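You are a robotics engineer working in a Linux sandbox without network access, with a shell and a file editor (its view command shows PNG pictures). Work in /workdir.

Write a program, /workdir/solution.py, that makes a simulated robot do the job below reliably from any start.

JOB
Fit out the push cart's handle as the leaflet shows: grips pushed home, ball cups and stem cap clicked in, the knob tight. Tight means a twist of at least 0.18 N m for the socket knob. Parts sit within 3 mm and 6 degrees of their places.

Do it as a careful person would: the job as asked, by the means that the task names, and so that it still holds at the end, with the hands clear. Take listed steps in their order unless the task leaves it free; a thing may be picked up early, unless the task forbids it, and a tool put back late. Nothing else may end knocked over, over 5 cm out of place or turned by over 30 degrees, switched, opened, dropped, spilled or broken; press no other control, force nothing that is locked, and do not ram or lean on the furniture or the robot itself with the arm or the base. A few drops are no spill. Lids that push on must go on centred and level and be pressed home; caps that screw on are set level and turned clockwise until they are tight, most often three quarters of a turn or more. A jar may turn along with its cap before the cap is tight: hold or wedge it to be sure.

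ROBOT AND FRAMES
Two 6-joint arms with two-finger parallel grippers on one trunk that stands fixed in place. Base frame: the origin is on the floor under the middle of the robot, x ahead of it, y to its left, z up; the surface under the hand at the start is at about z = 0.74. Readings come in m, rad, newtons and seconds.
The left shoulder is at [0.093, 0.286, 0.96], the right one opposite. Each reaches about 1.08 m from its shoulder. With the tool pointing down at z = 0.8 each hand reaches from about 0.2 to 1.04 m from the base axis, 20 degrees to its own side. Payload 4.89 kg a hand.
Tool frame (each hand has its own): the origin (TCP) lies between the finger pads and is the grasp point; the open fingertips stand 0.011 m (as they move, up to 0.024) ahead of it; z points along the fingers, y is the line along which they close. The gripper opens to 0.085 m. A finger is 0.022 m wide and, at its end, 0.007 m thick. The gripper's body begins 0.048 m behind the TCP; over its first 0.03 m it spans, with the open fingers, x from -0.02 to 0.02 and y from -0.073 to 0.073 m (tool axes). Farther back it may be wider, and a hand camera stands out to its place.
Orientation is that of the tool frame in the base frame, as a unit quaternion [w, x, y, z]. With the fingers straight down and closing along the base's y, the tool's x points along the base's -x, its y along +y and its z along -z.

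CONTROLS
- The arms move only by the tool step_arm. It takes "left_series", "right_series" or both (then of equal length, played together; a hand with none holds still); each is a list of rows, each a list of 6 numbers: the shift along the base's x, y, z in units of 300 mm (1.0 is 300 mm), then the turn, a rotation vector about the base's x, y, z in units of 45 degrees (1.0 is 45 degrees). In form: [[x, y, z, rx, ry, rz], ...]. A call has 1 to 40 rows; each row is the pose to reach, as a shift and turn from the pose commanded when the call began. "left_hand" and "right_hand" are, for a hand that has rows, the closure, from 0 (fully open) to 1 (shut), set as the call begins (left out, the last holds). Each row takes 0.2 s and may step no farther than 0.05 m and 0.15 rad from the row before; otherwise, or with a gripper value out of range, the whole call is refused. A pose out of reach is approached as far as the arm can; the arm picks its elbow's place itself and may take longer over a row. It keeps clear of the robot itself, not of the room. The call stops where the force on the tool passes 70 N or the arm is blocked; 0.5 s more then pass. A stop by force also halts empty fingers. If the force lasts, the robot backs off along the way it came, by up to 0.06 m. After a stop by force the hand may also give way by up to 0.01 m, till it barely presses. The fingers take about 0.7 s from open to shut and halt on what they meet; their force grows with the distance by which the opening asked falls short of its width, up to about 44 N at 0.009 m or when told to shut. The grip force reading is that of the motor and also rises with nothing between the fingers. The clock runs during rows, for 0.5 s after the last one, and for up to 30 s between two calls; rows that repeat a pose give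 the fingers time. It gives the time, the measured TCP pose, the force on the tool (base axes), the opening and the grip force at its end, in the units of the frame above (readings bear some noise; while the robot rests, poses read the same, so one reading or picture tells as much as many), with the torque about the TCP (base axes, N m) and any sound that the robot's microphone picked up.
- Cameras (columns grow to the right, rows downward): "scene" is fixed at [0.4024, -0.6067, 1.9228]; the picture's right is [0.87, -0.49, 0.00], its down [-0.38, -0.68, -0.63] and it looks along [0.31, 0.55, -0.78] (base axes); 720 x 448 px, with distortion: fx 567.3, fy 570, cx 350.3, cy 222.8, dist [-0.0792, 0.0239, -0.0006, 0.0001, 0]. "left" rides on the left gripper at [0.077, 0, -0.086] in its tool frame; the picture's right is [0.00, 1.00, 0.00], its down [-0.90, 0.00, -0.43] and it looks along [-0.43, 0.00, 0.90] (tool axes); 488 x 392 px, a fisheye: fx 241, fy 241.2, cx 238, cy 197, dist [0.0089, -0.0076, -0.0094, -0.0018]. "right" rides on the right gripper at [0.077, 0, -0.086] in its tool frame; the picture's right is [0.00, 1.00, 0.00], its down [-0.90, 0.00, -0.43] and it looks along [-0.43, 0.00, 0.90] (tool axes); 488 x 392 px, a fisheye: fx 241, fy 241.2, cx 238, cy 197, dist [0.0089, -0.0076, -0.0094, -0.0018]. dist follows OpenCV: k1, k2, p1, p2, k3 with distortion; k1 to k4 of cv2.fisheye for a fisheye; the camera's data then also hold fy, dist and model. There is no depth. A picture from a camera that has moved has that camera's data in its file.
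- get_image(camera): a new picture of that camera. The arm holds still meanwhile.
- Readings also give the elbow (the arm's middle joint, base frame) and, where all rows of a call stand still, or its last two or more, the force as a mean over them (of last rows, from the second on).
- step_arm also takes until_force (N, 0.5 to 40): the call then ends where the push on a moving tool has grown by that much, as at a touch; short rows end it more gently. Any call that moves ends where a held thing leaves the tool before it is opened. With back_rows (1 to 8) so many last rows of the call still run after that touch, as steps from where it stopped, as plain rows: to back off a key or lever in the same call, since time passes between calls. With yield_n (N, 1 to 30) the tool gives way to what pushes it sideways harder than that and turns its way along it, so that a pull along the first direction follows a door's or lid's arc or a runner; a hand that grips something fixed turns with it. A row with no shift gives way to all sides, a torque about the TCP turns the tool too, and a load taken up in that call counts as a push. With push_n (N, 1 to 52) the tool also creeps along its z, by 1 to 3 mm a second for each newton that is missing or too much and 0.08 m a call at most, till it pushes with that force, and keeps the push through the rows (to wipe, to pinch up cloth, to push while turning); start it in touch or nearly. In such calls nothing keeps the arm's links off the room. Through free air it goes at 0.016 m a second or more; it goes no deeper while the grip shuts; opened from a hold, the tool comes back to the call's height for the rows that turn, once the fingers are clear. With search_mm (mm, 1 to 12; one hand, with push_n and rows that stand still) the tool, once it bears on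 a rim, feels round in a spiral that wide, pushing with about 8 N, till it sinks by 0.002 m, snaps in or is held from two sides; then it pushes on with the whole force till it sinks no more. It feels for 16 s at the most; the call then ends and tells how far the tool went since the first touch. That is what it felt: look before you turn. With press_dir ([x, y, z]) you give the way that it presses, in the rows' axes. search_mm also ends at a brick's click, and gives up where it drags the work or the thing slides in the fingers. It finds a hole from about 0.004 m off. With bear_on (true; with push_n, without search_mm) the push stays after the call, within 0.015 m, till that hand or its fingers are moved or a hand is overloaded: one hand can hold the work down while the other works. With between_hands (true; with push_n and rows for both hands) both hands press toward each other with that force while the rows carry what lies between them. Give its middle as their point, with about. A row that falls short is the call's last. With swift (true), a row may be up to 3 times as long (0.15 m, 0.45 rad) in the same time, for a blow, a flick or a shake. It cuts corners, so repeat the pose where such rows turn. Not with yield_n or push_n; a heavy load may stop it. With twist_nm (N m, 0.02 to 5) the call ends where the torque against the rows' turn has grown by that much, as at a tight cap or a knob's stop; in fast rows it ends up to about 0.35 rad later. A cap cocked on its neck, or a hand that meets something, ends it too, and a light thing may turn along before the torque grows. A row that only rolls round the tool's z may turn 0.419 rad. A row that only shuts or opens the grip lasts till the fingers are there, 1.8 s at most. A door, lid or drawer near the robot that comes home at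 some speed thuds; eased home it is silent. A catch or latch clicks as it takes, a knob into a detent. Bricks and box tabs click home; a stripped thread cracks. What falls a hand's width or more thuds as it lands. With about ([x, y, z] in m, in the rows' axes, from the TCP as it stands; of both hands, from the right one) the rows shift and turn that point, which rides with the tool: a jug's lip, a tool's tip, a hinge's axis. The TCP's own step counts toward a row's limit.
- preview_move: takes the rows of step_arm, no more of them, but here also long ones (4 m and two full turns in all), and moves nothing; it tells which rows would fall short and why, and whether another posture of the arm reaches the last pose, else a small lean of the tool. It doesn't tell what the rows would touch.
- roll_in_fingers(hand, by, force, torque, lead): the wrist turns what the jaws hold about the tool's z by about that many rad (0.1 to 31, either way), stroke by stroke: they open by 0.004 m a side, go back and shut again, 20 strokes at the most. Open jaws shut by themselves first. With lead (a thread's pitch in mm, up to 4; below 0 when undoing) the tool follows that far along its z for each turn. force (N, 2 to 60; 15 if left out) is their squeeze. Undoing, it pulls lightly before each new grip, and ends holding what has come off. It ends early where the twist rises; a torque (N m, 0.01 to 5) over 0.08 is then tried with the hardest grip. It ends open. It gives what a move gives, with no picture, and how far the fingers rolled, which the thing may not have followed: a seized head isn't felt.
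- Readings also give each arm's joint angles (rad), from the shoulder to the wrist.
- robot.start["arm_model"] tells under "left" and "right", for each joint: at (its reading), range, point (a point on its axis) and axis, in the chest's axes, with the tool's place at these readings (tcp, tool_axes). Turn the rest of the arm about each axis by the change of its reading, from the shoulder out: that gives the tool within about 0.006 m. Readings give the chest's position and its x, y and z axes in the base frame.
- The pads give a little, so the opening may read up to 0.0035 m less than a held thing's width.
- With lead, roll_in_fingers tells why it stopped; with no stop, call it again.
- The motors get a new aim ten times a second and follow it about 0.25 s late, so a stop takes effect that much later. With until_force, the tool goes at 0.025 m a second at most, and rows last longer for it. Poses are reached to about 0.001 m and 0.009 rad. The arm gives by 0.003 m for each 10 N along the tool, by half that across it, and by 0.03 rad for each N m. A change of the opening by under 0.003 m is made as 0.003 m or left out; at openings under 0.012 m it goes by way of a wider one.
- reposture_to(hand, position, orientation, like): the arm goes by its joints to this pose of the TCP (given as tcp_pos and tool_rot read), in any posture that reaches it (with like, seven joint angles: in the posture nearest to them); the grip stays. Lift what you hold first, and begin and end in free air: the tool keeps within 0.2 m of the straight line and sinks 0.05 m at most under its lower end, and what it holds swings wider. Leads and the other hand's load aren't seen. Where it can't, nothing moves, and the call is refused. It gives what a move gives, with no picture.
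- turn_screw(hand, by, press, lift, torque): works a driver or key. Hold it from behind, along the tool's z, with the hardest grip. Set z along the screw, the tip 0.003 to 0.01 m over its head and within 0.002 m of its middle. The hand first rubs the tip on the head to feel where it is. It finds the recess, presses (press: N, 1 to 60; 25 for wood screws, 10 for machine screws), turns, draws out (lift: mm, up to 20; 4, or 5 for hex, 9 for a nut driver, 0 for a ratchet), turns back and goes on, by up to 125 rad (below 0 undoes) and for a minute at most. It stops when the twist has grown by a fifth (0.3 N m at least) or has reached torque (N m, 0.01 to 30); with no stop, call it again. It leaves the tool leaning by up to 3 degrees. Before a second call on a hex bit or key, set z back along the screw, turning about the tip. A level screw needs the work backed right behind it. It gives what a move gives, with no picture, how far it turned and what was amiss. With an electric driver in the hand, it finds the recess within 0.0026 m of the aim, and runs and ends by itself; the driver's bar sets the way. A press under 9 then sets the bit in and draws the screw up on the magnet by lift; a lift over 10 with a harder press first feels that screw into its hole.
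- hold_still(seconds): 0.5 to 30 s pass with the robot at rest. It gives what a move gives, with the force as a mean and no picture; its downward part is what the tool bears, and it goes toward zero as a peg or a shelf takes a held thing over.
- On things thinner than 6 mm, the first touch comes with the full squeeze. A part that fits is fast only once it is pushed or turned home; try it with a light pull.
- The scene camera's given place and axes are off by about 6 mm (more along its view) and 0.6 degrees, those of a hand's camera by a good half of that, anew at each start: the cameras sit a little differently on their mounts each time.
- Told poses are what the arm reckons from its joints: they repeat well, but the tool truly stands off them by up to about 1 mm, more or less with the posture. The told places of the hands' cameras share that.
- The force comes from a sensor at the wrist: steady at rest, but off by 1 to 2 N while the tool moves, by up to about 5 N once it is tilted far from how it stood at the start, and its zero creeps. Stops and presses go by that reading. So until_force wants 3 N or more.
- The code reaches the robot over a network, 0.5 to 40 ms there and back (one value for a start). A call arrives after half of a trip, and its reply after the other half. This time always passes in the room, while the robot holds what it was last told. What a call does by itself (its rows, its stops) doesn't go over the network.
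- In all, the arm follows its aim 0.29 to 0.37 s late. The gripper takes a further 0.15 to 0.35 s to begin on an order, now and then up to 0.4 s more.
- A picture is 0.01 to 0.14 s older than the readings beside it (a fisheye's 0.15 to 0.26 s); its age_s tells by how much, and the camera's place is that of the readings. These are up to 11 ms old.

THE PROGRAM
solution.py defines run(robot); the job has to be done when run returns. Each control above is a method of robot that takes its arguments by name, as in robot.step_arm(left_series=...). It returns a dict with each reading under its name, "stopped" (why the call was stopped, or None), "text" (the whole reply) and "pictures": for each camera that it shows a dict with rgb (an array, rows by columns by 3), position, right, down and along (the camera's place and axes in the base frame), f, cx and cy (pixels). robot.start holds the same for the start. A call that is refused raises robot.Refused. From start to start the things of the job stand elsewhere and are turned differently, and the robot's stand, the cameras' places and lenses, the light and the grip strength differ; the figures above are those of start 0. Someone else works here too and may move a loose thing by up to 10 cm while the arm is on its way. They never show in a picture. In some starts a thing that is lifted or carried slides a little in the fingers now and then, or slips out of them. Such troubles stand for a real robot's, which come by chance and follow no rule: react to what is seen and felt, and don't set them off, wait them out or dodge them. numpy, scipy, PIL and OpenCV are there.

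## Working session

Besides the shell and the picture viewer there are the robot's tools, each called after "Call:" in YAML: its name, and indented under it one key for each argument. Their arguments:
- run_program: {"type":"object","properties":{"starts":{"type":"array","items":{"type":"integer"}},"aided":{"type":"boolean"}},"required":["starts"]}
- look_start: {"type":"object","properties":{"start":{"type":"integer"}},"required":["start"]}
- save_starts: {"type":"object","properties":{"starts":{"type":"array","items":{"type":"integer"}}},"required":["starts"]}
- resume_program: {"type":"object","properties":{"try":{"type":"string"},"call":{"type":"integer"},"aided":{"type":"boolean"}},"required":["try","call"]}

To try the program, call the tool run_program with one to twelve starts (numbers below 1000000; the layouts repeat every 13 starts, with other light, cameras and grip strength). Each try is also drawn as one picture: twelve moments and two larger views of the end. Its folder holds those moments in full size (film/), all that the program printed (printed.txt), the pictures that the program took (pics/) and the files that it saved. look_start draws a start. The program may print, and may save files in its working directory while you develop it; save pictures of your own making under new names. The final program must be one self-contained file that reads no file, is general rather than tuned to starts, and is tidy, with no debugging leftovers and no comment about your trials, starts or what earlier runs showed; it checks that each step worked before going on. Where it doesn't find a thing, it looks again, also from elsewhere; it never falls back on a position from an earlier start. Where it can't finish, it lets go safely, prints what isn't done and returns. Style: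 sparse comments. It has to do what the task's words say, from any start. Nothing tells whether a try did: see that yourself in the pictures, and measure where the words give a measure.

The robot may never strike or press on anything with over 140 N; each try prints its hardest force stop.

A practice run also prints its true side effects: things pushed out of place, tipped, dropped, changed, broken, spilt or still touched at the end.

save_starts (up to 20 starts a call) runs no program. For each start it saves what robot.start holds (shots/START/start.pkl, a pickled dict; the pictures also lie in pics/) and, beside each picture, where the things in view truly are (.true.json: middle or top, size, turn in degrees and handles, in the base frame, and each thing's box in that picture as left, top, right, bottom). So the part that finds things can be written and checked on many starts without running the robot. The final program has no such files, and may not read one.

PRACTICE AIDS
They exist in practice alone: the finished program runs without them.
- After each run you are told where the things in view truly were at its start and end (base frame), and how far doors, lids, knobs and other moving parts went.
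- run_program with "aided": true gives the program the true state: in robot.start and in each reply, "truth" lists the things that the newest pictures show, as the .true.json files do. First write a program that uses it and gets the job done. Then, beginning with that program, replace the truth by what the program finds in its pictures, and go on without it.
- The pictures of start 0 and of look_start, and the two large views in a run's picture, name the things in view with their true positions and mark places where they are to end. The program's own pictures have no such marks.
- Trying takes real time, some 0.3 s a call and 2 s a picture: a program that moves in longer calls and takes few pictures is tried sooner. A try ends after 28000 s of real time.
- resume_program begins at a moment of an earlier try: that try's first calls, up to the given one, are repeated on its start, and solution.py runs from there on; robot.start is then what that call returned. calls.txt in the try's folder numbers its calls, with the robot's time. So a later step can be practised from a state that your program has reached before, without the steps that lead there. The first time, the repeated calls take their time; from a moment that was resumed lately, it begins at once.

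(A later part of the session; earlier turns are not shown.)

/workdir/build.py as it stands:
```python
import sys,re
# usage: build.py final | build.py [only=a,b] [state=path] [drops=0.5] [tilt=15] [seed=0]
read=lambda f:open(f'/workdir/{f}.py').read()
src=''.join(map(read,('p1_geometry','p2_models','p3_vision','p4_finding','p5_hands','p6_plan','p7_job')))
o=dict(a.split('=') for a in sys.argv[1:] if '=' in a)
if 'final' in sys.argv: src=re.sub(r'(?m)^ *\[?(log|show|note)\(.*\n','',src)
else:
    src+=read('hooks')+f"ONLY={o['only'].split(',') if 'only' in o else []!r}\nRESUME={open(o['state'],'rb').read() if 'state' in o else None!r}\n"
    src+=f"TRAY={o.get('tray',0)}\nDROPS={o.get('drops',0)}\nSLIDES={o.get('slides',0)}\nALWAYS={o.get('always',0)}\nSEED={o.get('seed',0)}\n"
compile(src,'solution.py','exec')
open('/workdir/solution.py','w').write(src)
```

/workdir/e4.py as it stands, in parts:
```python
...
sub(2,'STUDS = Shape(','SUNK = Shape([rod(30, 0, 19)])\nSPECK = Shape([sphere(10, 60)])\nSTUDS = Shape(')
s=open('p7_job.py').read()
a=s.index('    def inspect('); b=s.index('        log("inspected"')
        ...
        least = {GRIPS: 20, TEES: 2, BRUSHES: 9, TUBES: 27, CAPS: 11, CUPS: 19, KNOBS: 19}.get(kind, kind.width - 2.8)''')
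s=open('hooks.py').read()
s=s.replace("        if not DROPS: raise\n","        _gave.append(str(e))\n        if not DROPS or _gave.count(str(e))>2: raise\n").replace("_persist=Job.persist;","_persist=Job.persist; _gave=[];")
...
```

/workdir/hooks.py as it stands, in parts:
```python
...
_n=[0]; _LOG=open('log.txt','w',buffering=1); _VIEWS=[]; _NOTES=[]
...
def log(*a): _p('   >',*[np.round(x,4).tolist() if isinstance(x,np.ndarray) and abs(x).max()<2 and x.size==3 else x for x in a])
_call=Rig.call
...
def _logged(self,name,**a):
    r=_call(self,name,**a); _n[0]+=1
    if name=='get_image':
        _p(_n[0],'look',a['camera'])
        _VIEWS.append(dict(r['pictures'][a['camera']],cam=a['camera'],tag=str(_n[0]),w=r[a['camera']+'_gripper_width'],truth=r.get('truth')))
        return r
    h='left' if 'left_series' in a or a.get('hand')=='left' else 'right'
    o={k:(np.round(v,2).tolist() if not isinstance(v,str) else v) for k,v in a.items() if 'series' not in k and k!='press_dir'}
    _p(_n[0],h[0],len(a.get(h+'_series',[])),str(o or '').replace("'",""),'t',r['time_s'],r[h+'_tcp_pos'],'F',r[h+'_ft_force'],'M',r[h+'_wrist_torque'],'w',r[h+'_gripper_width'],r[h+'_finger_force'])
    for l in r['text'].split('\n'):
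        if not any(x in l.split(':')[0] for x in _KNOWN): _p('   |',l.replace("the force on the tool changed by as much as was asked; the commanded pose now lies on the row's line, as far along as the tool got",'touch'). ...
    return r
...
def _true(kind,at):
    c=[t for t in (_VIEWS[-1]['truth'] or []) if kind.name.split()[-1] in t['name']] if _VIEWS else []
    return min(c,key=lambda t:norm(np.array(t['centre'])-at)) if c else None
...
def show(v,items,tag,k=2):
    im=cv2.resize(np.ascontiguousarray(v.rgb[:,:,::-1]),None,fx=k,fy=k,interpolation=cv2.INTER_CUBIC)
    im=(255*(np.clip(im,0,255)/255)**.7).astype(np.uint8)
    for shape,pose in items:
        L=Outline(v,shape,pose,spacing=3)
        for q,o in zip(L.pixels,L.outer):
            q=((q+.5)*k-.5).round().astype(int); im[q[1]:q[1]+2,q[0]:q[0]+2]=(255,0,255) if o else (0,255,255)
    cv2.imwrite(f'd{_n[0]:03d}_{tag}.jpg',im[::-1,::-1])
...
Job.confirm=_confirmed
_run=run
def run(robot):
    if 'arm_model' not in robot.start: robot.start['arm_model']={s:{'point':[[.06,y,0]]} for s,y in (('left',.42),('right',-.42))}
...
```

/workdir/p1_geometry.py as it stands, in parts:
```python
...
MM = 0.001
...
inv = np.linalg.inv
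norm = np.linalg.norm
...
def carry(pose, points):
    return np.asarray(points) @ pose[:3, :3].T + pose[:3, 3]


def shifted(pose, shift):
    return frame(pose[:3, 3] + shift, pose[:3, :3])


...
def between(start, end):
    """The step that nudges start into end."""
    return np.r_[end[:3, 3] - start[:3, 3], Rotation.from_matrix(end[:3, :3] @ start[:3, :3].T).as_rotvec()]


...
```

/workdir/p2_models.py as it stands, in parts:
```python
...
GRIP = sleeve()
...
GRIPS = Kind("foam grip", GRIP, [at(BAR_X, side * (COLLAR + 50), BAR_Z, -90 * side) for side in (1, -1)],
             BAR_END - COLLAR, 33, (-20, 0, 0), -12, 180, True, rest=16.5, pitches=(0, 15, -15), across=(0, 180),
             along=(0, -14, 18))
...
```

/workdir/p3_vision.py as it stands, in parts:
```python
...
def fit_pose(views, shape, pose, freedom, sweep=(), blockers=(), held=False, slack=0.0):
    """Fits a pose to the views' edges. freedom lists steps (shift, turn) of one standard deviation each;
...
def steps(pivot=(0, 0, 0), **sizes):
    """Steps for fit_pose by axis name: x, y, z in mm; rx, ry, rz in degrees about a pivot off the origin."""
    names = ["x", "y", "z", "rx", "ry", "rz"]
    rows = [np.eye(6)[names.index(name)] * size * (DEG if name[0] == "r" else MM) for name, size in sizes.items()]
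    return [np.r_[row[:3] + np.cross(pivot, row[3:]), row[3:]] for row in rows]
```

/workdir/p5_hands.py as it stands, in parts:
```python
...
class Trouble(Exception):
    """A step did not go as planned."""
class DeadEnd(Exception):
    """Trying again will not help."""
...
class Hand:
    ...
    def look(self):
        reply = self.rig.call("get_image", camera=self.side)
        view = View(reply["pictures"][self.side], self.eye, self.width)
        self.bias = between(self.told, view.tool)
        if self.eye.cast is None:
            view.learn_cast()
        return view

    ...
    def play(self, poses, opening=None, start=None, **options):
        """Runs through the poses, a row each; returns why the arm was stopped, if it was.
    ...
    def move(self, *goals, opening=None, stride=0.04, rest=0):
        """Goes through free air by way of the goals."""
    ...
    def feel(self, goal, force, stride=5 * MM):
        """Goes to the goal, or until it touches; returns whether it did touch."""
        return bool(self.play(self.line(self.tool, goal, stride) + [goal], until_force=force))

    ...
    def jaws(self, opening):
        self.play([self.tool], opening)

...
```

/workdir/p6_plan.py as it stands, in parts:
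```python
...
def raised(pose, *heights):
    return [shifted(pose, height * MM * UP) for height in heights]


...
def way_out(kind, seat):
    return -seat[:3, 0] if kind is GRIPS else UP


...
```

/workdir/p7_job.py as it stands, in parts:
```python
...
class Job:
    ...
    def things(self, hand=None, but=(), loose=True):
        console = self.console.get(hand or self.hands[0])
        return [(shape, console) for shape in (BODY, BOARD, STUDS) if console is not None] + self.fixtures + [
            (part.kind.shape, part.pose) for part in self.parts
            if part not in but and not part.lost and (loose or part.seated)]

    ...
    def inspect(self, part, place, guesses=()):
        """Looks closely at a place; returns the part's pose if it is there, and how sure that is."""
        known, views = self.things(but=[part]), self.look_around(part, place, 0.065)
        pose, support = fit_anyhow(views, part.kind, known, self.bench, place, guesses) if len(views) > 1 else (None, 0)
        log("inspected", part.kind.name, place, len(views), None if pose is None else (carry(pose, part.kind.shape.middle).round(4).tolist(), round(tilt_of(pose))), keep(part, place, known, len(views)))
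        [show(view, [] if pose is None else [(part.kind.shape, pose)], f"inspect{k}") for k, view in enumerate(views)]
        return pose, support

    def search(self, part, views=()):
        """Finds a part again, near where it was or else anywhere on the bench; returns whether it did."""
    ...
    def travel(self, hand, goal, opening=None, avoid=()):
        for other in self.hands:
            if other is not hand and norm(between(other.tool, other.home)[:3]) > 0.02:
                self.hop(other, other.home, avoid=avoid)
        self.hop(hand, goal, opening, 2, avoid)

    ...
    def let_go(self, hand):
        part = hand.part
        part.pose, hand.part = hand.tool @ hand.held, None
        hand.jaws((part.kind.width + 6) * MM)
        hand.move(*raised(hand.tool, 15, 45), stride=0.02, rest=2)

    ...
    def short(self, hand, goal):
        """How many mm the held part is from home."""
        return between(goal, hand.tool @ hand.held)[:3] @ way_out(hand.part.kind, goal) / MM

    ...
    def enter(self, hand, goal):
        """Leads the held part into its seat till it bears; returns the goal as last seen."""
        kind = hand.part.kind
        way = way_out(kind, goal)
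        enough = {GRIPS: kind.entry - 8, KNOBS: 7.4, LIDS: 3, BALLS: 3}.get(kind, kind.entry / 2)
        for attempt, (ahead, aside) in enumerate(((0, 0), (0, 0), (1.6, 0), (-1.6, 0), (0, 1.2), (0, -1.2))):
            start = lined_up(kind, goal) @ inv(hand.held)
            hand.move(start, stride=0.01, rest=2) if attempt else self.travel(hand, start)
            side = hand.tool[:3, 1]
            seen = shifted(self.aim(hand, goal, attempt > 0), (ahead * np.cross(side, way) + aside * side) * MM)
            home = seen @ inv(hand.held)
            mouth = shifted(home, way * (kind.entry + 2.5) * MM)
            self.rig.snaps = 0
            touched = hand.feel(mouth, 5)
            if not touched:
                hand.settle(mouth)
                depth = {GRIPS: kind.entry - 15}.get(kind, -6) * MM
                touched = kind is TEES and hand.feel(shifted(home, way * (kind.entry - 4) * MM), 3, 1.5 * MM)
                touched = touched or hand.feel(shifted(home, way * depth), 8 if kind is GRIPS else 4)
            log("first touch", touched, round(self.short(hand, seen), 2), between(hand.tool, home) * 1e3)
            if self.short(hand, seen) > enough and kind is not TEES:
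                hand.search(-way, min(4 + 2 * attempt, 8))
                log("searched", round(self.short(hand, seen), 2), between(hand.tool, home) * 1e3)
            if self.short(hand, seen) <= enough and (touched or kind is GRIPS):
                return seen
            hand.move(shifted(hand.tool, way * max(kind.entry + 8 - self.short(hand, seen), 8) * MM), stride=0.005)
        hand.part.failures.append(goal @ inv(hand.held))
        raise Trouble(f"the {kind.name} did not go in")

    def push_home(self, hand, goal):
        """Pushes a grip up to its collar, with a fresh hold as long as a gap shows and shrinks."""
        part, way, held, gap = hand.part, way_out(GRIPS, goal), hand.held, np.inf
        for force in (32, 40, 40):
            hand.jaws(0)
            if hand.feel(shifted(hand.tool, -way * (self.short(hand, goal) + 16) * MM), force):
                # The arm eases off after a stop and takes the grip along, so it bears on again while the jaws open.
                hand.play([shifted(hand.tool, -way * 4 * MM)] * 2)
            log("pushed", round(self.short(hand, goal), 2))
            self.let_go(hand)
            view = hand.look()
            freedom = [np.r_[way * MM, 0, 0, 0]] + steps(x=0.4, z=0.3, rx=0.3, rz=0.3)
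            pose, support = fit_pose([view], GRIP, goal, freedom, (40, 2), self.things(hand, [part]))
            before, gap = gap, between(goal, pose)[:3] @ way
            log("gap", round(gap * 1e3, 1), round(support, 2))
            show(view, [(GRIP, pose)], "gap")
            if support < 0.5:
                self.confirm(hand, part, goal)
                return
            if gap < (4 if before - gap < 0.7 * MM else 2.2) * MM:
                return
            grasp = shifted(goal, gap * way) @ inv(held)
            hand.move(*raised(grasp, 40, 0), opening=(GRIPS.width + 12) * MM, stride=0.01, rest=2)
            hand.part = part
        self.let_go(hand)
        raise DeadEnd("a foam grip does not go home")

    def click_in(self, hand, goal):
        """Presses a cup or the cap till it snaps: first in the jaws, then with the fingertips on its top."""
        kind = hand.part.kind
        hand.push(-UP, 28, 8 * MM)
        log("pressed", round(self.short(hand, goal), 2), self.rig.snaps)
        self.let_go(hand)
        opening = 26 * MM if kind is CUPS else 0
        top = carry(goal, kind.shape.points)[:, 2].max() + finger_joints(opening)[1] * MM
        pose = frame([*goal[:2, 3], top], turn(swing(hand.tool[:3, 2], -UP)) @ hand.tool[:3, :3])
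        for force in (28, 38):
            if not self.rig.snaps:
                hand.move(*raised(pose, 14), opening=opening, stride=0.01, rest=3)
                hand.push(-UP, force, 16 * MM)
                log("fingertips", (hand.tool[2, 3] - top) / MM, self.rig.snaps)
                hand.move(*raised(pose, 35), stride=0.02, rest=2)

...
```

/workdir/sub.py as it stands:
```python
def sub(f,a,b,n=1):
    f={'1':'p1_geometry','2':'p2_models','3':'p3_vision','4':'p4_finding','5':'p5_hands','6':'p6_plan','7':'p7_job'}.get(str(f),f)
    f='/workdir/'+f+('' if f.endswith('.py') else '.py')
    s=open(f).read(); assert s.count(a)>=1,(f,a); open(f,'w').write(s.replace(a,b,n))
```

Call:
run_program:
  starts: [47,104,38,46,44,67]
  aided: true

```text
start 47: the program ran to its end; ended at 1327 s after 474 calls; force stops 0; side effects: none; picture: runs/030_start47/film.png
truly, at the start (base frame, m): foam grip middle [0.797, 0.275, 0.756], turned -74.0 degrees; foam grip middle [0.681, 0.034, 0.756], turned -69.0 degrees; golf ball middle [0.911, 0.479, 0.77], turned -87.0 degrees; golf ball middle [0.915, 0.421, 0.77], turned -87.0 degrees; golf ball middle [0.918, 0.363, 0.77], turned -87.0 degrees; golf tee middle [0.928, -0.199, 0.772], turned -82.0 degrees; golf tee middle [0.933, -0.234, 0.772], turned -82.0 degrees; score pencil middle [0.937, -0.269, 0.789], turned -82.0 degrees; club brush middle [0.915, -0.121, 0.793], turned -82.0 degrees; console lid middle [0.781, 0.416, 0.752], turned -92.0 degrees; drink holder middle [0.673, 0.413, 0.768], turned -97.0 degrees; umbrella socket middle [0.821, -0.229, 0.758], turned -66.0 degrees; umbrella tube middle [0.694, -0.245, 0.795], turned -75.0 degrees; stem cap middle [0.689, 0.193, 0.747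], turned -64.0 degrees; ball cup middle [0.807, 0.507, 0.751], turned -98.0 degrees; ball cup middle [0.848, 0.444, 0.751], turned -95.0 degrees
truly, at the end (base frame, m): foam grip middle [0.753, 0.196, 0.791], turned -90.0 degrees; foam grip middle [0.652, 0.046, 0.756], turned -90.0 degrees; golf ball middle [0.911, 0.479, 0.77], turned -87.0 degrees; golf ball middle [0.915, 0.421, 0.77], turned -87.0 degrees; golf ball middle [0.918, 0.363, 0.77], turned -87.0 degrees; golf tee middle [0.923, -0.163, 0.772], turned -82.0 degrees; golf tee middle [0.928, -0.199, 0.772], turned -82.0 degrees; golf tee middle [0.933, -0.234, 0.772], turned -82.0 degrees; score pencil middle [0.937, -0.269, 0.789], turned -82.0 degrees; club brush middle [0.915, -0.121, 0.793], turned -82.0 degrees; console lid middle [0.781, 0.416, 0.752], turned -92.0 degrees; drink holder middle [0.673, 0.413, 0.768], turned -97.0 degrees; umbrella socket middle [0.821, -0.229, 0.758], turned -66.0 degrees; umbrella tube middle [0.694, -0.245, 0.795], turned -75.0 degrees; stem cap middle [0.689, 0.193, 0.747], turned -64.0 degrees; ball cup middle [0.807, 0.507, 0.751], turned -98.0 degrees
Stopped: the foam grip did not go in. Not fitted: foam grip, foam grip, stem cap, ball cup, ball cup, ball cup, golf ball, golf ball, golf ball, lid, golf tee, golf tee, golf tee, pencil, brush, drink holder, umbrella socket, knob, umbrella tube.

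start 104: the program ran to its end; ended at 895 s after 337 calls; force stops 0; side effects: none; picture: runs/030_start104/film.png
truly, at the start (base frame, m): foam grip middle [0.72, 0.267, 0.756], turned -89.0 degrees; foam grip middle [0.665, 0.103, 0.756], turned -57.0 degrees; golf ball middle [0.942, 0.435, 0.77], turned -86.0 degrees; golf ball middle [0.946, 0.377, 0.77], turned -86.0 degrees; golf ball middle [0.95, 0.319, 0.77], turned -86.0 degrees; golf tee middle [0.938, -0.14, 0.772], turned -65.0 degrees; golf tee middle [0.954, -0.172, 0.772], turned -65.0 degrees; golf tee middle [0.969, -0.205, 0.772], turned -65.0 degrees; score pencil middle [0.982, -0.237, 0.789], turned -65.0 degrees; club brush middle [0.919, -0.102, 0.793], turned -65.0 degrees; console lid middle [0.772, 0.462, 0.752], turned -93.0 degrees; drink holder middle [0.67, 0.393, 0.768], turned -78.0 degrees; umbrella socket middle [0.838, -0.156, 0.758], turned -116.0 degrees; umbrella tube middle [0.746, -0.277, 0.795], turned -98.0 degrees; stem cap middle [0.658, 0.238, 0.747], turned -56.0 degrees; ball cup middle [0.908, 0.513, 0.751], turned -106.0 degrees
truly, at the end (base frame, m): foam grip middle [0.753, 0.196, 0.791], turned -90.0 degrees; foam grip middle [0.665, 0.103, 0.756], turned -57.0 degrees; golf ball middle [0.942, 0.435, 0.77], turned -86.0 degrees; golf ball middle [0.946, 0.377, 0.77], turned -86.0 degrees; golf ball middle [0.95, 0.319, 0.77], turned -86.0 degrees; golf tee middle [0.954, -0.172, 0.772], turned -65.0 degrees; golf tee middle [0.969, -0.205, 0.772], turned -65.0 degrees; score pencil middle [0.982, -0.237, 0.789], turned -65.0 degrees; console lid middle [0.772, 0.462, 0.752], turned -93.0 degrees; drink holder middle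 [0.681, 0.465, 0.768], turned -76.0 degrees; umbrella socket middle [0.838, -0.156, 0.758], turned -116.0 degrees; umbrella tube middle [0.746, -0.277, 0.795], turned -98.0 degrees; stem cap middle [0.658, 0.238, 0.747], turned -56.0 degrees; ball cup middle [0.908, 0.513, 0.751], turned -106.0 degrees; ball cup middle [0.844, 0.469, 0.751], turned -81.0 degrees; ball cup middle [0.843, 0.274, 0.751], turned -83.0 degrees
Stopped: the foam grip has moved. Not fitted: foam grip, foam grip, stem cap, ball cup, ball cup, ball cup, golf ball, golf ball, golf ball, lid, golf tee, golf tee, golf tee, pencil, brush, drink holder, umbrella socket, knob, umbrella tube.

start 38: the program ran to its end; ended at 238 s after 101 calls; force stops 0; side effects: none; picture: runs/030_start38/film.png
truly, at the start (base frame, m): foam grip middle [0.679, 0.166, 0.756], turned -111.0 degrees; foam grip middle [0.705, 0.0, 0.756], turned -80.0 degrees; golf ball middle [0.95, 0.485, 0.77], turned -94.0 degrees; golf ball middle [0.946, 0.427, 0.77], turned -94.0 degrees; golf ball middle [0.942, 0.369, 0.77], turned -94.0 degrees; golf tee middle [0.915, -0.084, 0.772], turned -81.0 degrees; golf tee middle [0.921, -0.119, 0.772], turned -81.0 degrees; score pencil middle [0.93, -0.19, 0.789], turned -81.0 degrees; club brush middle [0.907, -0.042, 0.793], turned -81.0 degrees; console lid middle [0.717, 0.46, 0.752], turned -90.0 degrees; drink holder middle [0.749, 0.322, 0.768], turned -86.0 degrees; umbrella socket middle [0.834, -0.244, 0.758], turned -99.0 degrees; umbrella tube middle [0.734, -0.269, 0.795], turned -121.0 degrees; stem cap middle [0.673, 0.325, 0.747], turned -77.0 degrees; ball cup middle [0.8, 0.543, 0.751], turned -57.0 degrees; ball cup middle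 [0.86, 0.474, 0.751], turned -69.0 degrees
truly, at the end (base frame, m): foam grip middle [0.753, 0.196, 0.791], turned 90.0 degrees; foam grip middle [0.753, -0.016, 0.791], turned -90.0 degrees; golf ball middle [0.95, 0.485, 0.77], turned -94.0 degrees; golf ball middle [0.946, 0.427, 0.77], turned -94.0 degrees; golf ball middle [0.942, 0.369, 0.77], turned -94.0 degrees; golf tee middle [0.915, -0.084, 0.772], turned -81.0 degrees; golf tee middle [0.921, -0.119, 0.772], turned -81.0 degrees; score pencil middle [0.93, -0.19, 0.789], turned -81.0 degrees; club brush middle [0.907, -0.042, 0.793], turned -81.0 degrees; console lid middle [0.717, 0.46, 0.752], turned -90.0 degrees; drink holder middle [0.853, 0.373, 0.768], turned -94.0 degrees; umbrella socket middle [0.834, -0.244, 0.758], turned -99.0 degrees; umbrella tube middle [0.734, -0.269, 0.795], turned -121.0 degrees; stem cap middle [0.673, 0.325, 0.747], turned -77.0 degrees; ball cup middle [0.8, 0.543, 0.751], turned -57.0 degrees; ball cup middle [0.86, 0.474, 0.751], turned -69.0 degrees
The handle is fitted out.

start 46: the program ran to its end; ended at 597 s after 236 calls; force stops 0; side effects: none; picture: runs/030_start46/film.png
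truly, at the start (base frame, m): foam grip middle [0.64, 0.141, 0.756], turned -83.0 degrees; foam grip middle [0.695, -0.06, 0.756], turned -81.0 degrees; golf ball middle [0.932, 0.476, 0.77], turned -98.0 degrees; golf ball middle [0.923, 0.419, 0.77], turned -98.0 degrees; golf ball middle [0.914, 0.362, 0.77], turned -98.0 degrees; golf tee middle [0.932, -0.126, 0.772], turned -92.0 degrees; golf tee middle [0.931, -0.162, 0.772], turned -92.0 degrees; golf tee middle [0.929, -0.198, 0.772], turned -92.0 degrees; score pencil middle [0.927, -0.233, 0.789], turned -92.0 degrees; club brush middle [0.932, -0.084, 0.793], turned -92.0 degrees; console lid middle [0.76, 0.489, 0.752], turned -84.0 degrees; drink holder middle [0.765, 0.34, 0.768], turned -84.0 degrees; umbrella socket middle [0.852, -0.15, 0.758], turned -93.0 degrees; umbrella tube middle [0.756, -0.159, 0.795], turned -87.0 degrees; stem cap middle [0.657, 0.267, 0.747], turned -75.0 degrees; ball cup middle [0.835, 0.502, 0.751], turned -98.0 degrees
truly, at the end (base frame, m): foam grip middle [0.753, 0.196, 0.791], turned 90.0 degrees; foam grip middle [0.695, -0.06, 0.756], turned -81.0 degrees; golf ball middle [0.932, 0.476, 0.77], turned -98.0 degrees; golf ball middle [0.923, 0.419, 0.77], turned -98.0 degrees; golf ball middle [0.914, 0.362, 0.77], turned -98.0 degrees; golf tee middle [0.932, -0.126, 0.772], turned -92.0 degrees; golf tee middle [0.931, -0.162, 0.772], turned -92.0 degrees; golf tee middle [0.929, -0.198, 0.772], turned -92.0 degrees; score pencil middle [0.927, -0.233, 0.789], turned -92.0 degrees; club brush middle [0.932, -0.084, 0.793], turned -92.0 degrees; console lid middle [0.76, 0.489, 0.752], turned -84.0 degrees; drink holder middle [0.658, 0.461, 0.768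], turned -90.0 degrees; umbrella socket middle [0.852, -0.15, 0.758], turned -93.0 degrees; umbrella tube middle [0.756, -0.159, 0.795], turned -87.0 degrees; stem cap middle [0.657, 0.267, 0.747], turned -75.0 degrees; ball cup middle [0.835, 0.502, 0.751], turned -98.0 degrees
Stopped: the foam grip has moved. Not fitted: foam grip, foam grip, stem cap, ball cup, ball cup, ball cup, golf ball, golf ball, golf ball, lid, golf tee, golf tee, golf tee, pencil, brush, drink holder, umbrella socket, knob, umbrella tube.

start 44: the program ran to its end; ended at 178 s after 80 calls; force stops 0; side effects: none; picture: runs/030_start44/film.png
truly, at the start (base frame, m): foam grip middle [0.79, 0.268, 0.756], turned -81.0 degrees; foam grip middle [0.663, 0.036, 0.756], turned -119.0 degrees; golf ball middle [0.915, 0.417, 0.77], turned -90.0 degrees; golf ball middle [0.915, 0.359, 0.77], turned -90.0 degrees; golf ball middle [0.915, 0.301, 0.77], turned -90.0 degrees; golf tee middle [0.988, -0.104, 0.772], turned -118.0 degrees; golf tee middle [0.971, -0.136, 0.772], turned -118.0 degrees; golf tee middle [0.954, -0.167, 0.772], turned -118.0 degrees; score pencil middle [0.936, -0.198, 0.789], turned -118.0 degrees; club brush middle [1.007, -0.066, 0.793], turned -118.0 degrees; console lid middle [0.773, 0.442, 0.752], turned -99.0 degrees; drink holder middle [0.677, 0.441, 0.768], turned -104.0 degrees; umbrella socket middle [0.848, -0.191, 0.758], turned -73.0 degrees; umbrella tube middle [0.7, -0.279, 0.795], turned -84.0 degrees; stem cap middle [0.705, 0.303, 0.747], turned -123.0 degrees; ball cup middle [0.87, 0.492, 0.751], turned -61.0 degrees
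truly, at the end (base frame, m): foam grip middle [0.753, 0.196, 0.791], turned -90.0 degrees; foam grip middle [0.753, -0.016, 0.791], turned -90.0 degrees; golf ball middle [0.915, 0.417, 0.77], turned -90.0 degrees; golf ball middle [0.915, 0.359, 0.77], turned -90.0 degrees; golf ball middle [0.915, 0.301, 0.77], turned -90.0 degrees; golf tee middle [0.988, -0.104, 0.772], turned -118.0 degrees; golf tee middle [0.971, -0.136, 0.772], turned -118.0 degrees; golf tee middle [0.954, -0.167, 0.772], turned -118.0 degrees; score pencil middle [0.936, -0.198, 0.789], turned -118.0 degrees; club brush middle [1.007, -0.066, 0.793], turned -118.0 degrees; console lid middle [0.773, 0.442, 0.752], turned -99.0 degrees; drink holder middle [0.677, 0.441, 0.768], turned -104.0 degrees; umbrella socket middle [0.848, -0.191, 0.758], turned -73.0 degrees; umbrella tube middle [0.7, -0.279, 0.795], turned -84.0 degrees; stem cap middle [0.705, 0.303, 0.747], turned -123.0 degrees; ball cup middle [0.87, 0.492, 0.751], turned -61.0 degrees
The handle is fitted out.

start 67: the program ran to its end; ended at 199 s after 90 calls; force stops 0; side effects: none; picture: runs/030_start67/film.png
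truly, at the start (base frame, m): foam grip middle [0.659, 0.149, 0.756], turned -90.0 degrees; foam grip middle [0.701, -0.045, 0.756], turned -68.0 degrees; golf ball middle [1.005, 0.506, 0.77], turned -124.0 degrees; golf ball middle [0.972, 0.459, 0.77], turned -124.0 degrees; golf ball middle [0.939, 0.411, 0.77], turned -124.0 degrees; golf tee middle [0.913, -0.153, 0.772], turned -87.0 degrees; golf tee middle [0.915, -0.189, 0.772], turned -87.0 degrees; golf tee middle [0.916, -0.225, 0.772], turned -87.0 degrees; score pencil middle [0.917, -0.261, 0.789], turned -87.0 degrees; club brush middle [0.909, -0.111, 0.793], turned -87.0 degrees; console lid middle [0.709, 0.476, 0.752], turned -74.0 degrees; drink holder middle [0.756, 0.323, 0.768], turned -65.0 degrees; umbrella socket middle [0.824, -0.211, 0.758], turned -75.0 degrees; umbrella tube middle [0.734, -0.228, 0.795], turned -70.0 degrees; stem cap middle [0.718, 0.22, 0.747], turned -65.0 degrees; ball cup middle [0.803, 0.51, 0.751], turned -120.0 degrees
truly, at the end (base frame, m): foam grip middle [0.753, 0.196, 0.791], turned 90.0 degrees; foam grip middle [0.753, -0.016, 0.791], turned 90.0 degrees; golf ball middle [1.005, 0.506, 0.77], turned -124.0 degrees; golf ball middle [0.972, 0.459, 0.77], turned -124.0 degrees; golf ball middle [0.939, 0.411, 0.77], turned -124.0 degrees; golf tee middle [0.913, -0.153, 0.772], turned -87.0 degrees; golf tee middle [0.915, -0.189, 0.772], turned -87.0 degrees; golf tee middle [0.916, -0.225, 0.772], turned -87.0 degrees; score pencil middle [0.917, -0.261, 0.789], turned -87.0 degrees; club brush middle [0.909, -0.111, 0.793], turned -87.0 degrees; console lid middle [0.709, 0.476, 0.752], turned -74.0 degrees; drink holder middle [0.839,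 0.359, 0.768], turned -92.0 degrees; umbrella socket middle [0.824, -0.211, 0.758], turned -75.0 degrees; umbrella tube middle [0.734, -0.228, 0.795], turned -70.0 degrees; stem cap middle [0.718, 0.22, 0.747], turned -65.0 degrees; ball cup middle [0.803, 0.51, 0.751], turned -120.0 degrees
The handle is fitted out.
```

```bash
cd /workdir; for s in 47 104 46 38; do echo "## $s"; awk '/searched/{f=1} f{print; n++} n>30{exit}' runs/030_start$s/log.txt | cut -c1-170; done
```

```text
## 47
   > searched 9.29 [ 0.3  -9.22  0.37 -6.4  -2.41  2.7 ]
37 l 1 {left_hand: 1.0} t 100.5 [0.7521, 0.2253, 0.8036] F [0.7, 0.3, 0.7] M [-0.03, 0.12, -0.01] w 0.0328 22.3
38 l 7 {until_force: 32} t 102.5 [0.7524, 0.2155, 0.8032] F [0.0, 1.8, 0.2] M [0.04, 0.06, -0.01] w 0.0328 23.0
   | stopped in row 7 (left hand): touch
39 l 2  t 103.6 [0.7524, 0.2155, 0.8033] F [-2.2, 11.6, 1.7] M [0.08, 0.1, -0.05] w 0.0328 22.4
   > pushed -0.2
40 l 1 {left_hand: 0.54} t 105.8 [0.7524, 0.2155, 0.8033] F [0.3, 0.0, 0.4] M [0.0, 0.07, 0.0] w 0.0388 0.0
41 l 6  t 107.7 [0.7526, 0.2107, 0.8485] F [0.0, -0.3, 0.4] M [0.03, 0.02, -0.02] w 0.0388 0.0
42 look left
   > gap 0.1 0.93
43 l 9 {left_hand: 0.47} t 110.4 [0.7523, 0.2165, 0.8033] F [0.3, 0.0, 0.6] M [0.0, 0.06, 0.0] w 0.0448 0.0
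44 l 1 {left_hand: 1.0} t 111.7 [0.7522, 0.2165, 0.8033] F [-0.1, 0.0, 0.4] M [-0.02, 0.01, 0.0] w 0.0328 22.7
45 l 5 {until_force: 40} t 113.4 [0.7527, 0.2154, 0.8032] F [-5.2, 39.3, 2.5] M [0.41, 0.08, -0.17] w 0.0328 22.2
   > pushed -0.4
46 l 1 {left_hand: 0.54} t 115.6 [0.7527, 0.2157, 0.8033] F [0.3, -0.3, 0.5] M [0.04, 0.04, 0.0] w 0.0388 0.0
47 l 6  t 117.5 [0.7518, 0.2002, 0.8484] F [0.6, -0.7, 0.2] M [0.1, 0.09, -0.01] w 0.0388 0.2
   > TROUBLE the left arm did not arrive: it fell short
   > ===== foam grip left 3.0 1.97 [1, 0]
48 l 3 {left_hand: 0.42} t 119.7 [0.7532, 0.215, 0.8451] F [0.3, -0.4, 0.4] M [0.04, 0.04, 0.01] w 0.0489 0.1
49 look left
   > sighted foam grip [0. 0. 0. 0. 0. 0.] 0.0
50 l 13 {left_hand: 0.0} t 123.3 [0.8389, 0.2462, 0.9199] F [0.9, -0.2, -0.2] M [-0.03, 0.16, -0.01] w 0.0848 0.1
51 look left
52 l 24 {left_hand: 0.0} t 129.0 [0.6602, 0.1977, 0.9203] F [0.3, -0.3, 0.7] M [0.09, 0.09, 0.01] w 0.0848 0.0
53 l 3 {left_hand: 0.0} t 130.3 [0.6526, 0.1964, 0.92] F [0.4, -0.5, 0.3] M [0.12, 0.08, 0.01] w 0.0848 0.0
54 look left
55 l 23 {left_hand: 0.0} t 135.7 [0.8028, 0.1093, 0.9193] F [0.3, 0.3, 0.9] M [-0.09, 0.02, 0.0] w 0.0848 0.0
56 look left
57 l 21 {left_hand: 0.0} t 142.8 [0.7854, 0.1724, 0.8748] F [-0.2, -1.0, 0.4] M [0.14, -0.02, -0.02] w 0.0848 0.1
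58 l 17 {left_hand: 0.0} t 146.9 [0.7745, 0.2115, 0.8321] F [0.7, -0.5, 0.9] M [0.07, 0.1, 0.0] w 0.0848 0.1
59 look left
## 104
   > searched 9.91 [-0.15 -9.89 -0.16 -1.63 -3.15  2.44]
38 l 1 {left_hand: 1.0} t 98.4 [0.7532, 0.2264, 0.8029] F [0.4, 0.7, -0.4] M [-0.08, 0.04, 0.01] w 0.0329 30.2
39 l 7 {until_force: 32} t 100.3 [0.7533, 0.216, 0.802] F [-0.2, 1.8, -0.2] M [0.0, 0.06, 0.0] w 0.0329 30.4
   | stopped in row 7 (left hand): touch
40 l 2  t 101.3 [0.7533, 0.216, 0.802] F [-1.4, 12.7, 0.1] M [-0.06, 0.02, -0.05] w 0.0329 30.2
   > pushed -0.24
41 l 1 {left_hand: 0.54} t 102.9 [0.7533, 0.216, 0.802] F [0.1, 0.8, -0.3] M [-0.11, 0.02, -0.01] w 0.0389 0.1
42 l 6  t 104.7 [0.7535, 0.2111, 0.8474] F [0.5, 0.6, -0.6] M [-0.05, 0.07, -0.01] w 0.0389 0.0
43 look left
   > gap -1.0 0.99
44 l 9 {left_hand: 0.47} t 107.2 [0.7534, 0.2157, 0.803] F [0.1, 0.1, 0.1] M [0.0, 0.01, 0.0] w 0.0449 0.1
45 l 1 {left_hand: 1.0} t 109.1 [0.7533, 0.2157, 0.803] F [0.0, -0.2, 0.2] M [0.03, -0.01, 0.01] w 0.0329 31.0
46 l 5 {until_force: 40} t 110.7 [0.7534, 0.2152, 0.8029] F [-5.9, 38.1, 2.4] M [0.25, 0.11, -0.2] w 0.0329 30.9
   > pushed -0.98
47 l 1 {left_hand: 0.54} t 112.8 [0.7534, 0.2156, 0.803] F [0.2, 0.1, -0.3] M [-0.01, 0.02, 0.0] w 0.0389 0.1
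48 l 6  t 114.5 [0.7532, 0.2004, 0.8475] F [0.4, 0.1, -0.8] M [0.02, 0.05, -0.01] w 0.0389 0.0
   > TROUBLE the left arm did not arrive: it fell short
   > ===== foam grip left 3.0 1.97 [1, 0]
49 l 19 {left_hand: 0.42} t 119.8 [0.7531, 0.2115, 0.8471] F [-0.1, -0.3, -0.8] M [0.07, -0.02, -0.01] w 0.0488 0.1
50 l 9 {left_hand: 0.42} t 122.1 [0.7534, 0.2149, 0.8472] F [0.3, 0.0, -0.3] M [0.02, 0.04, -0.01] w 0.0488 0.1
51 look left
   > sighted foam grip [0. 0. 0. 0. 0. 0.] 0.0
52 l 13 {left_hand: 0.0} t 125.6 [0.8395, 0.2452, 0.9197] F [0.1, 0.0, -0.5] M [-0.01, 0.04, -0.01] w 0.0852 0.0
53 look left
54 l 18 {left_hand: 0.0} t 129.8 [0.7032, 0.2817, 0.9196] F [1.7, 0.3, -1.2] M [-0.03, 0.17, -0.08] w 0.0852 0.0
55 look left
56 l 13 {left_hand: 0.0} t 133.0 [0.6525, 0.1948, 0.9194] F [0.9, 0.1, -1.2] M [0.02, 0.06, -0.01] w 0.0852 0.1
57 look left
58 l 24 {left_hand: 0.0} t 140.2 [0.8186, 0.2468, 0.8327] F [0.6, 0.0, 0.5] M [0.02, 0.05, -0.01] w 0.0852 0.0
59 l 5 {left_hand: 0.0} t 141.8 [0.8258, 0.2475, 0.8263] F [0.5, 0.0, -0.1] M [0.01, 0.07, -0.01] w 0.0852 0.1
60 look left
## 46
   > searched 9.9 [-0.22 -9.92  0.06  1.48  1.59 -1.16]
50 l 1 {left_hand: 1.0} t 122.8 [0.7532, 0.2251, 0.8035] F [-0.2, -0.3, -0.6] M [0.03, -0.04, -0.01] w 0.0327 24.8
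51 l 7 {until_force: 32} t 124.7 [0.753, 0.2152, 0.8034] F [0.2, 2.7, 0.0] M [0.08, 0.05, -0.01] w 0.0327 24.4
   | stopped in row 7 (left hand): touch
52 l 2  t 125.8 [0.753, 0.2151, 0.8037] F [-1.0, 11.5, 0.1] M [0.09, 0.03, -0.03] w 0.0327 25.1
   > pushed 0.15
53 l 1 {left_hand: 0.54} t 127.4 [0.7529, 0.2151, 0.8037] F [0.0, -0.4, -0.7] M [0.05, -0.01, -0.01] w 0.0388 0.0
54 l 6  t 129.2 [0.7532, 0.2107, 0.8493] F [0.8, 0.0, 0.3] M [-0.03, 0.12, -0.02] w 0.0388 0.1
55 look left
   > gap 0.0 1.0
56 l 9 {left_hand: 0.47} t 131.7 [0.753, 0.2151, 0.8035] F [0.2, 0.1, 0.1] M [-0.03, 0.05, 0.01] w 0.0448 0.0
57 l 1 {left_hand: 1.0} t 133.5 [0.753, 0.2151, 0.8035] F [0.6, 0.0, -0.5] M [-0.03, 0.08, 0.0] w 0.0327 24.7
58 l 5 {until_force: 40} t 135.2 [0.7533, 0.214, 0.8035] F [-4.2, 38.4, 1.9] M [0.36, 0.16, -0.18] w 0.0327 25.1
   > pushed -0.73
59 l 1 {left_hand: 0.54} t 137.2 [0.7532, 0.2145, 0.8035] F [0.2, 0.3, -0.5] M [-0.07, 0.03, 0.0] w 0.0388 0.1
60 l 6  t 139.0 [0.7531, 0.1989, 0.8483] F [-0.2, -0.3, -1.0] M [0.03, -0.04, -0.02] w 0.0388 0.1
   > TROUBLE the left arm did not arrive: it fell short
   > ===== foam grip left 3.0 1.97 [1, 0]
61 l 19 {left_hand: 0.42} t 144.4 [0.7531, 0.2112, 0.8456] F [0.0, 0.2, -0.5] M [-0.03, 0.01, 0.0] w 0.0486 0.0
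62 l 9 {left_hand: 0.42} t 146.8 [0.7536, 0.2148, 0.8452] F [-0.1, 0.4, 0.6] M [-0.1, -0.02, -0.02] w 0.0486 0.1
63 look left
   > sighted foam grip [0. 0. 0. 0. 0. 0.] 0.0
64 l 13 {left_hand: 0.0} t 150.3 [0.8393, 0.2451, 0.9197] F [-0.8, -0.1, -0.2] M [-0.02, -0.1, -0.04] w 0.0847 0.0
65 look left
66 l 24 {left_hand: 0.0} t 155.8 [0.6614, 0.1962, 0.9195] F [0.5, -0.2, -0.1] M [0.01, 0.05, 0.01] w 0.0847 0.2
67 l 3 {left_hand: 0.0} t 157.0 [0.6535, 0.195, 0.9196] F [-0.2, -1.3, 0.1] M [0.18, -0.04, 0.07] w 0.0847 0.1
68 look left
69 l 13 {left_hand: 0.0} t 160.2 [0.7033, 0.1088, 0.9202] F [-0.3, -0.2, -0.4] M [0.01, -0.07, 0.01] w 0.0847 0.0
70 look left
71 l 23 {left_hand: 0.0} t 167.6 [0.7923, 0.2039, 0.8743] F [0.2, 0.2, -1.3] M [-0.06, 0.04, -0.02] w 0.0847 0.0
72 l 14 {left_hand: 0.0} t 171.0 [0.8307, 0.245, 0.8194] F [-0.8, -0.4, 0.2] M [0.03, -0.12, -0.04] w 0.0847 0.0
## 38
   > searched 23.02 [  0.06 -23.01   0.73  -0.82  -0.53   5.03]
50 l 1 {left_hand: 1.0} t 126.2 [0.7527, 0.2393, 0.804] F [0.5, 0.0, -2.5] M [-0.05, 0.08, 0.03] w 0.0329 34.1
51 l 9 {until_force: 32} t 128.6 [0.7526, 0.2151, 0.8037] F [0.5, 3.2, -1.1] M [0.04, 0.12, 0.05] w 0.0329 33.3
   | stopped in row 9 (left hand): touch
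52 l 2  t 129.7 [0.7526, 0.2151, 0.8039] F [-2.9, 14.8, 0.4] M [0.03, 0.1, -0.04] w 0.0329 33.8
   > pushed -1.16
53 l 1 {left_hand: 0.54} t 131.9 [0.7526, 0.2151, 0.8039] F [0.7, 0.1, -0.2] M [-0.07, 0.11, 0.04] w 0.0389 0.2
54 l 6  t 133.8 [0.7525, 0.2103, 0.8492] F [0.5, -0.3, 0.0] M [0.02, 0.07, 0.0] w 0.0389 0.1
55 look left
   > gap -0.6 0.92
56 l 9 {left_hand: 0.47} t 136.5 [0.7531, 0.216, 0.8045] F [0.7, 0.0, 0.2] M [-0.02, 0.11, 0.04] w 0.0449 0.1
57 l 1 {left_hand: 1.0} t 138.8 [0.7531, 0.216, 0.8045] F [0.9, -0.1, 0.0] M [0.0, 0.13, 0.04] w 0.0329 35.3
58 l 5 {until_force: 40} t 140.7 [0.7531, 0.2156, 0.8044] F [0.2, 3.7, 0.1] M [-0.03, 0.12, 0.03] w 0.0329 34.7
   | stopped in row 5 (left hand): touch
59 l 2  t 141.8 [0.7532, 0.2156, 0.8046] F [-2.5, 13.9, 1.7] M [-0.06, 0.07, -0.08] w 0.0329 34.5
   > pushed -0.64
60 l 1 {left_hand: 0.54} t 144.7 [0.7531, 0.2156, 0.8045] F [0.6, -0.3, 0.1] M [0.03, 0.1, 0.02] w 0.0389 0.0
61 l 6  t 146.6 [0.753, 0.2111, 0.8499] F [0.4, 0.0, -0.4] M [-0.02, 0.08, 0.01] w 0.0389 0.1
62 look left
   > gap -0.5 0.92
   > TRUE [0.753, 0.196, 0.791] 90.0 1
STATE 62 foam grip
   > ===== aside foam grip left 4.4 [0.6517, 0.032, 0.7567] [0, 0] 0
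63 l 11 {left_hand: 0.52} t 162.4 [0.6965, 0.0186, 0.8092] F [1.1, 0.4, 0.3] M [-0.08, 0.12, 0.05] w 0.0415 0.1
64 look left
   > sighted foam grip [-1.82 -0.34  0.02  0.    0.   -1.72] 0.85
65 l 1  t 163.5 [0.6954, 0.0182, 0.8035] F [1.2, 0.4, 0.3] M [-0.04, 0.14, 0.05] w 0.0415 0.1
66 l 5 {until_force: 6} t 165.6 [0.6954, 0.0181, 0.7728] F [1.2, 0.1, 0.3] M [-0.02, 0.15, 0.05] w 0.0415 0.0
67 l 1 {left_hand: 0.69} t 167.0 [0.6954, 0.0181, 0.773] F [1.3, 0.8, 1.5] M [-0.1, 0.15, 0.02] w 0.0295 10.5
   > grasp miss [-0.03  0.44  0.37 -2.42 -0.14  3.03] 0.0295
68 l 2  t 168.1 [0.6952, 0.0181, 0.7845] F [0.8, 0.0, -0.1] M [0.03, 0.1, 0.03] w 0.0295 10.5
```

```bash
cd /workdir && python3 - <<'E'
from sub import sub
s=open('p7_job.py').read()
a=s.index("    def push_home(self"); b=s.index("    def click_in(self")
s=s[:a]+'''    def gap_left(self, hand, part, goal):
        """Looks how far a grip that has been let go is from its collar."""
        view, way = hand.look(), way_out(GRIPS, goal)
        freedom = [np.r_[way * MM, 0, 0, 0]] + steps(x=0.4, z=0.3, rx=0.3, rz=0.3)
        pose, support = fit_pose([view], GRIP, goal, freedom, (40, 2), self.things(hand, [part]))
        log("gap", round(between(goal, pose)[:3] @ way * 1e3, 1), round(support, 2), _true(GRIPS, goal[:3, 3]) and _true(GRIPS, goal[:3, 3])["centre"])
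        show(view, [(GRIP, pose)], "gap")
        if support < 0.5:
            guesses = [shifted(goal, way * out * MM) for out in range(0, 100, 15)]
            pose, _ = self.inspect(part, carry(guesses[2], GRIP.middle), guesses)
        if pose is None or norm(np.cross(between(goal, pose)[:3], way)) > 5 * MM:
            part.lost = True
            raise Trouble("the foam grip is not on the bar")
        return between(goal, pose)[:3] @ way

    def push_home(self, hand, goal):
        """Pushes a grip up to its collar, with a fresh hold as long as a gap shows and shrinks."""
        part, way, held, gap = hand.part, way_out(GRIPS, goal), hand.held, np.inf
        for _ in range(5):
            with suppress(Trouble):
                hand.jaws(0)
                beyond = shifted(hand.tool, -way * (self.short(hand, goal) + 18) * MM)
                stopped = hand.feel(beyond, 32)
                # The arm eases off after a stop and takes the grip along, so it bears on again while the jaws open.
                hand.play([shifted(hand.tool, -way * 4 * MM)] * 2, start=None if stopped else beyond)
            log("pushed", round(self.short(hand, goal), 2))
            self.let_go(hand)
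            before, gap = gap, self.gap_left(hand, part, goal)
            if gap < (4 if before - gap < 0.7 * MM else 2.2) * MM:
                return
            part.pose = shifted(goal, gap * way)
            self.travel(hand, *raised(part.pose @ inv(held), 45), (GRIPS.width + 12) * MM)
            hand.move(part.pose @ inv(held), stride=0.01, rest=2)
            hand.part = part
        self.let_go(hand)
        raise DeadEnd("a foam grip does not go home")

'''+s[b:]
open('p7_job.py','w').write(s)
sub(7,"""                hand.search(-way, min(4 + 2 * attempt, 8))
""","""                with suppress(Trouble):    # a part that slips here may well be in its seat; the next look tells
                    hand.search(-way, min(4 + 2 * attempt, 8))
""")
h=open('hooks.py').read()
h=h.replace("_run=run\n","""_search=Hand.search; _slipped=set()
def _search_slip(hand,way,radius):
    _search(hand,way,radius)
    if BAR and hand.part.kind is GRIPS and hand.part not in _slipped:
        _slipped.add(hand.part); d=_rng[0].uniform(0,65)*MM; here=hand.tool
        hand.move(shifted(here,-way*d),stride=.01); hand.jaws(.042); hand.move(here,stride=.01); hand.jaws(0)
        log('DROPPED on the bar',round(d*1e3)); raise Trouble('the part left the fingers')
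Hand.search=_search_slip
_run=run
""").replace("    r=_call(self,name,**a); _n[0]+=1\n","    if _n[0]>CAP_CALLS: raise RuntimeError('too many calls')\n    r=_call(self,name,**a); _n[0]+=1\n")
open('hooks.py','w').write(h)
b=open('build.py').read()
b=b.replace("TRAY={o.get('tray',0)}\\n","TRAY={o.get('tray',0)}\\nBAR={o.get('bar',0)}\\nCAP_CALLS={o.get('cap',900)}\\n")
open('build.py','w').write(b)
E
python3 build.py only=grip bar=1 cap=190; grep -n "def refine" -A22 p4_finding.py; grep -n "def at_rest" -A25 p4_finding.py
```

```text
57:def refine(views, kind, pose, blockers, sweep=8):
58-    """Fits a loose part's pose to the nearest views that show it; also returns how well it fits, from 0 to 1."""
59-    views = sorted((view for view in views if view.filling(kind.shape, pose, blockers)[0] > 0.4),
60-                   key=lambda view: norm(view.camera()[:3, 3] - pose[:3, 3]))[:3]
61-    if kind in PEGS and pose[2, 2] > 0.9:
62-        blockers = [*blockers, (SUNK, frame([*pose[:2, 3], BENCH]))]
63-    if not views:
64-        return pose, 0.0
65-    standing = pose[2, 2] > 0.95
66-    turns = {"rz": 1.0} if kind.period or not standing else {}
67-    leans = {"rx": 2.0, "ry": 2.0} if kind is TEES and standing else {}
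68-    freedom = steps(pose[:3, :3] @ kind.shape.middle, x=1, y=1, **turns, z=0.15, **leans)
69-    reach = (sweep, sweep) + ((36 if kind is KNOBS else sweep),) * len(turns)
70-    pose, support = fit_pose(views, kind.shape, pose, freedom, reach, blockers)
71-    if kind is HOLDERS and standing:
72-        turned, merit = turned_to_hook(views, pose, blockers, range(0, 360, 4))
73-        if merit > 0.2:
74-            pose, support = fit_pose(views, kind.shape, turned, freedom, (1, 1, 3), blockers)
75-    coloured = np.median([view.filling(kind.shape, pose, blockers)[1] for view in views])
76-    return pose, support * max(coloured, ramp(support, 0.55, 0.95))
77-
78-
79-def find(views, kind, known, low, high, count=1):
182:def at_rest(views, kind, pose, known):
183-    """A fitted pose, lowered onto what bears the part; its symmetries are settled by the way it stands."""
184-    excess = tilt_of(pose) - {TEES: 86, PENCILS: 90, BRUSHES: 89}.get(kind, np.inf)
185-    if abs(excess) < 6:
186-        pose = pivoted(pose, excess * DEG * unit(np.cross(pose[:3, 2], UP)), kind.shape.middle)
187-    skin = carry(pose, kind.shape.skin(2 * MM))
188-    pose = shifted(pose, -min(max(gaps(skin, known).min(), 0), skin[:, 2].min() - BENCH) * UP)
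189-    if kind is BALLS:
190-        return frame(pose[:3, 3])
191-    if kind is GRIPS:
192-        side = unit(np.cross(UP, pose[:3, 0]))
193-        return frame(pose[:3, 3], np.c_[pose[:3, 0], side, np.cross(pose[:3, 0], side)])
194-    if kind is PENCILS:
195-        log("  lead", [round(lead_shown(views, way, known), 2) for way in (pose, pose @ frame(74 * MM * UP, DOWN))])
196-        return max(pose, pose @ frame(74 * MM * UP, DOWN), key=lambda way: lead_shown(views, way, known))
197-    return pose
198-
199-
200-def fit_anyhow(views, kind, known, bench, place, guesses=()):
201-    """The pose of a part that stands or lies near a place, or None; and the share of its outline that was found."""
202-    shape, best = kind.shape, (25, None, 0)
203-    rough = spot_standing(views, kind, known, place[:2] - 0.04, place[:2] + 0.04)
204-    standing = [refine(views, kind, pose, known)[0] for pose, _ in rough[:2]]
205-    for index, pose in enumerate(standing * 2 + list(guesses) + tumbled(views, kind, known, bench, place)):
206-        free = dict(z=1, rx=3, ry=3, rz=3) if index >= len(standing) else {}
207-        blockers = known + [(SUNK, frame([*pose[:2, 3], BENCH]))] * bool(kind in PEGS and tilt_of(pose) < 25)
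```

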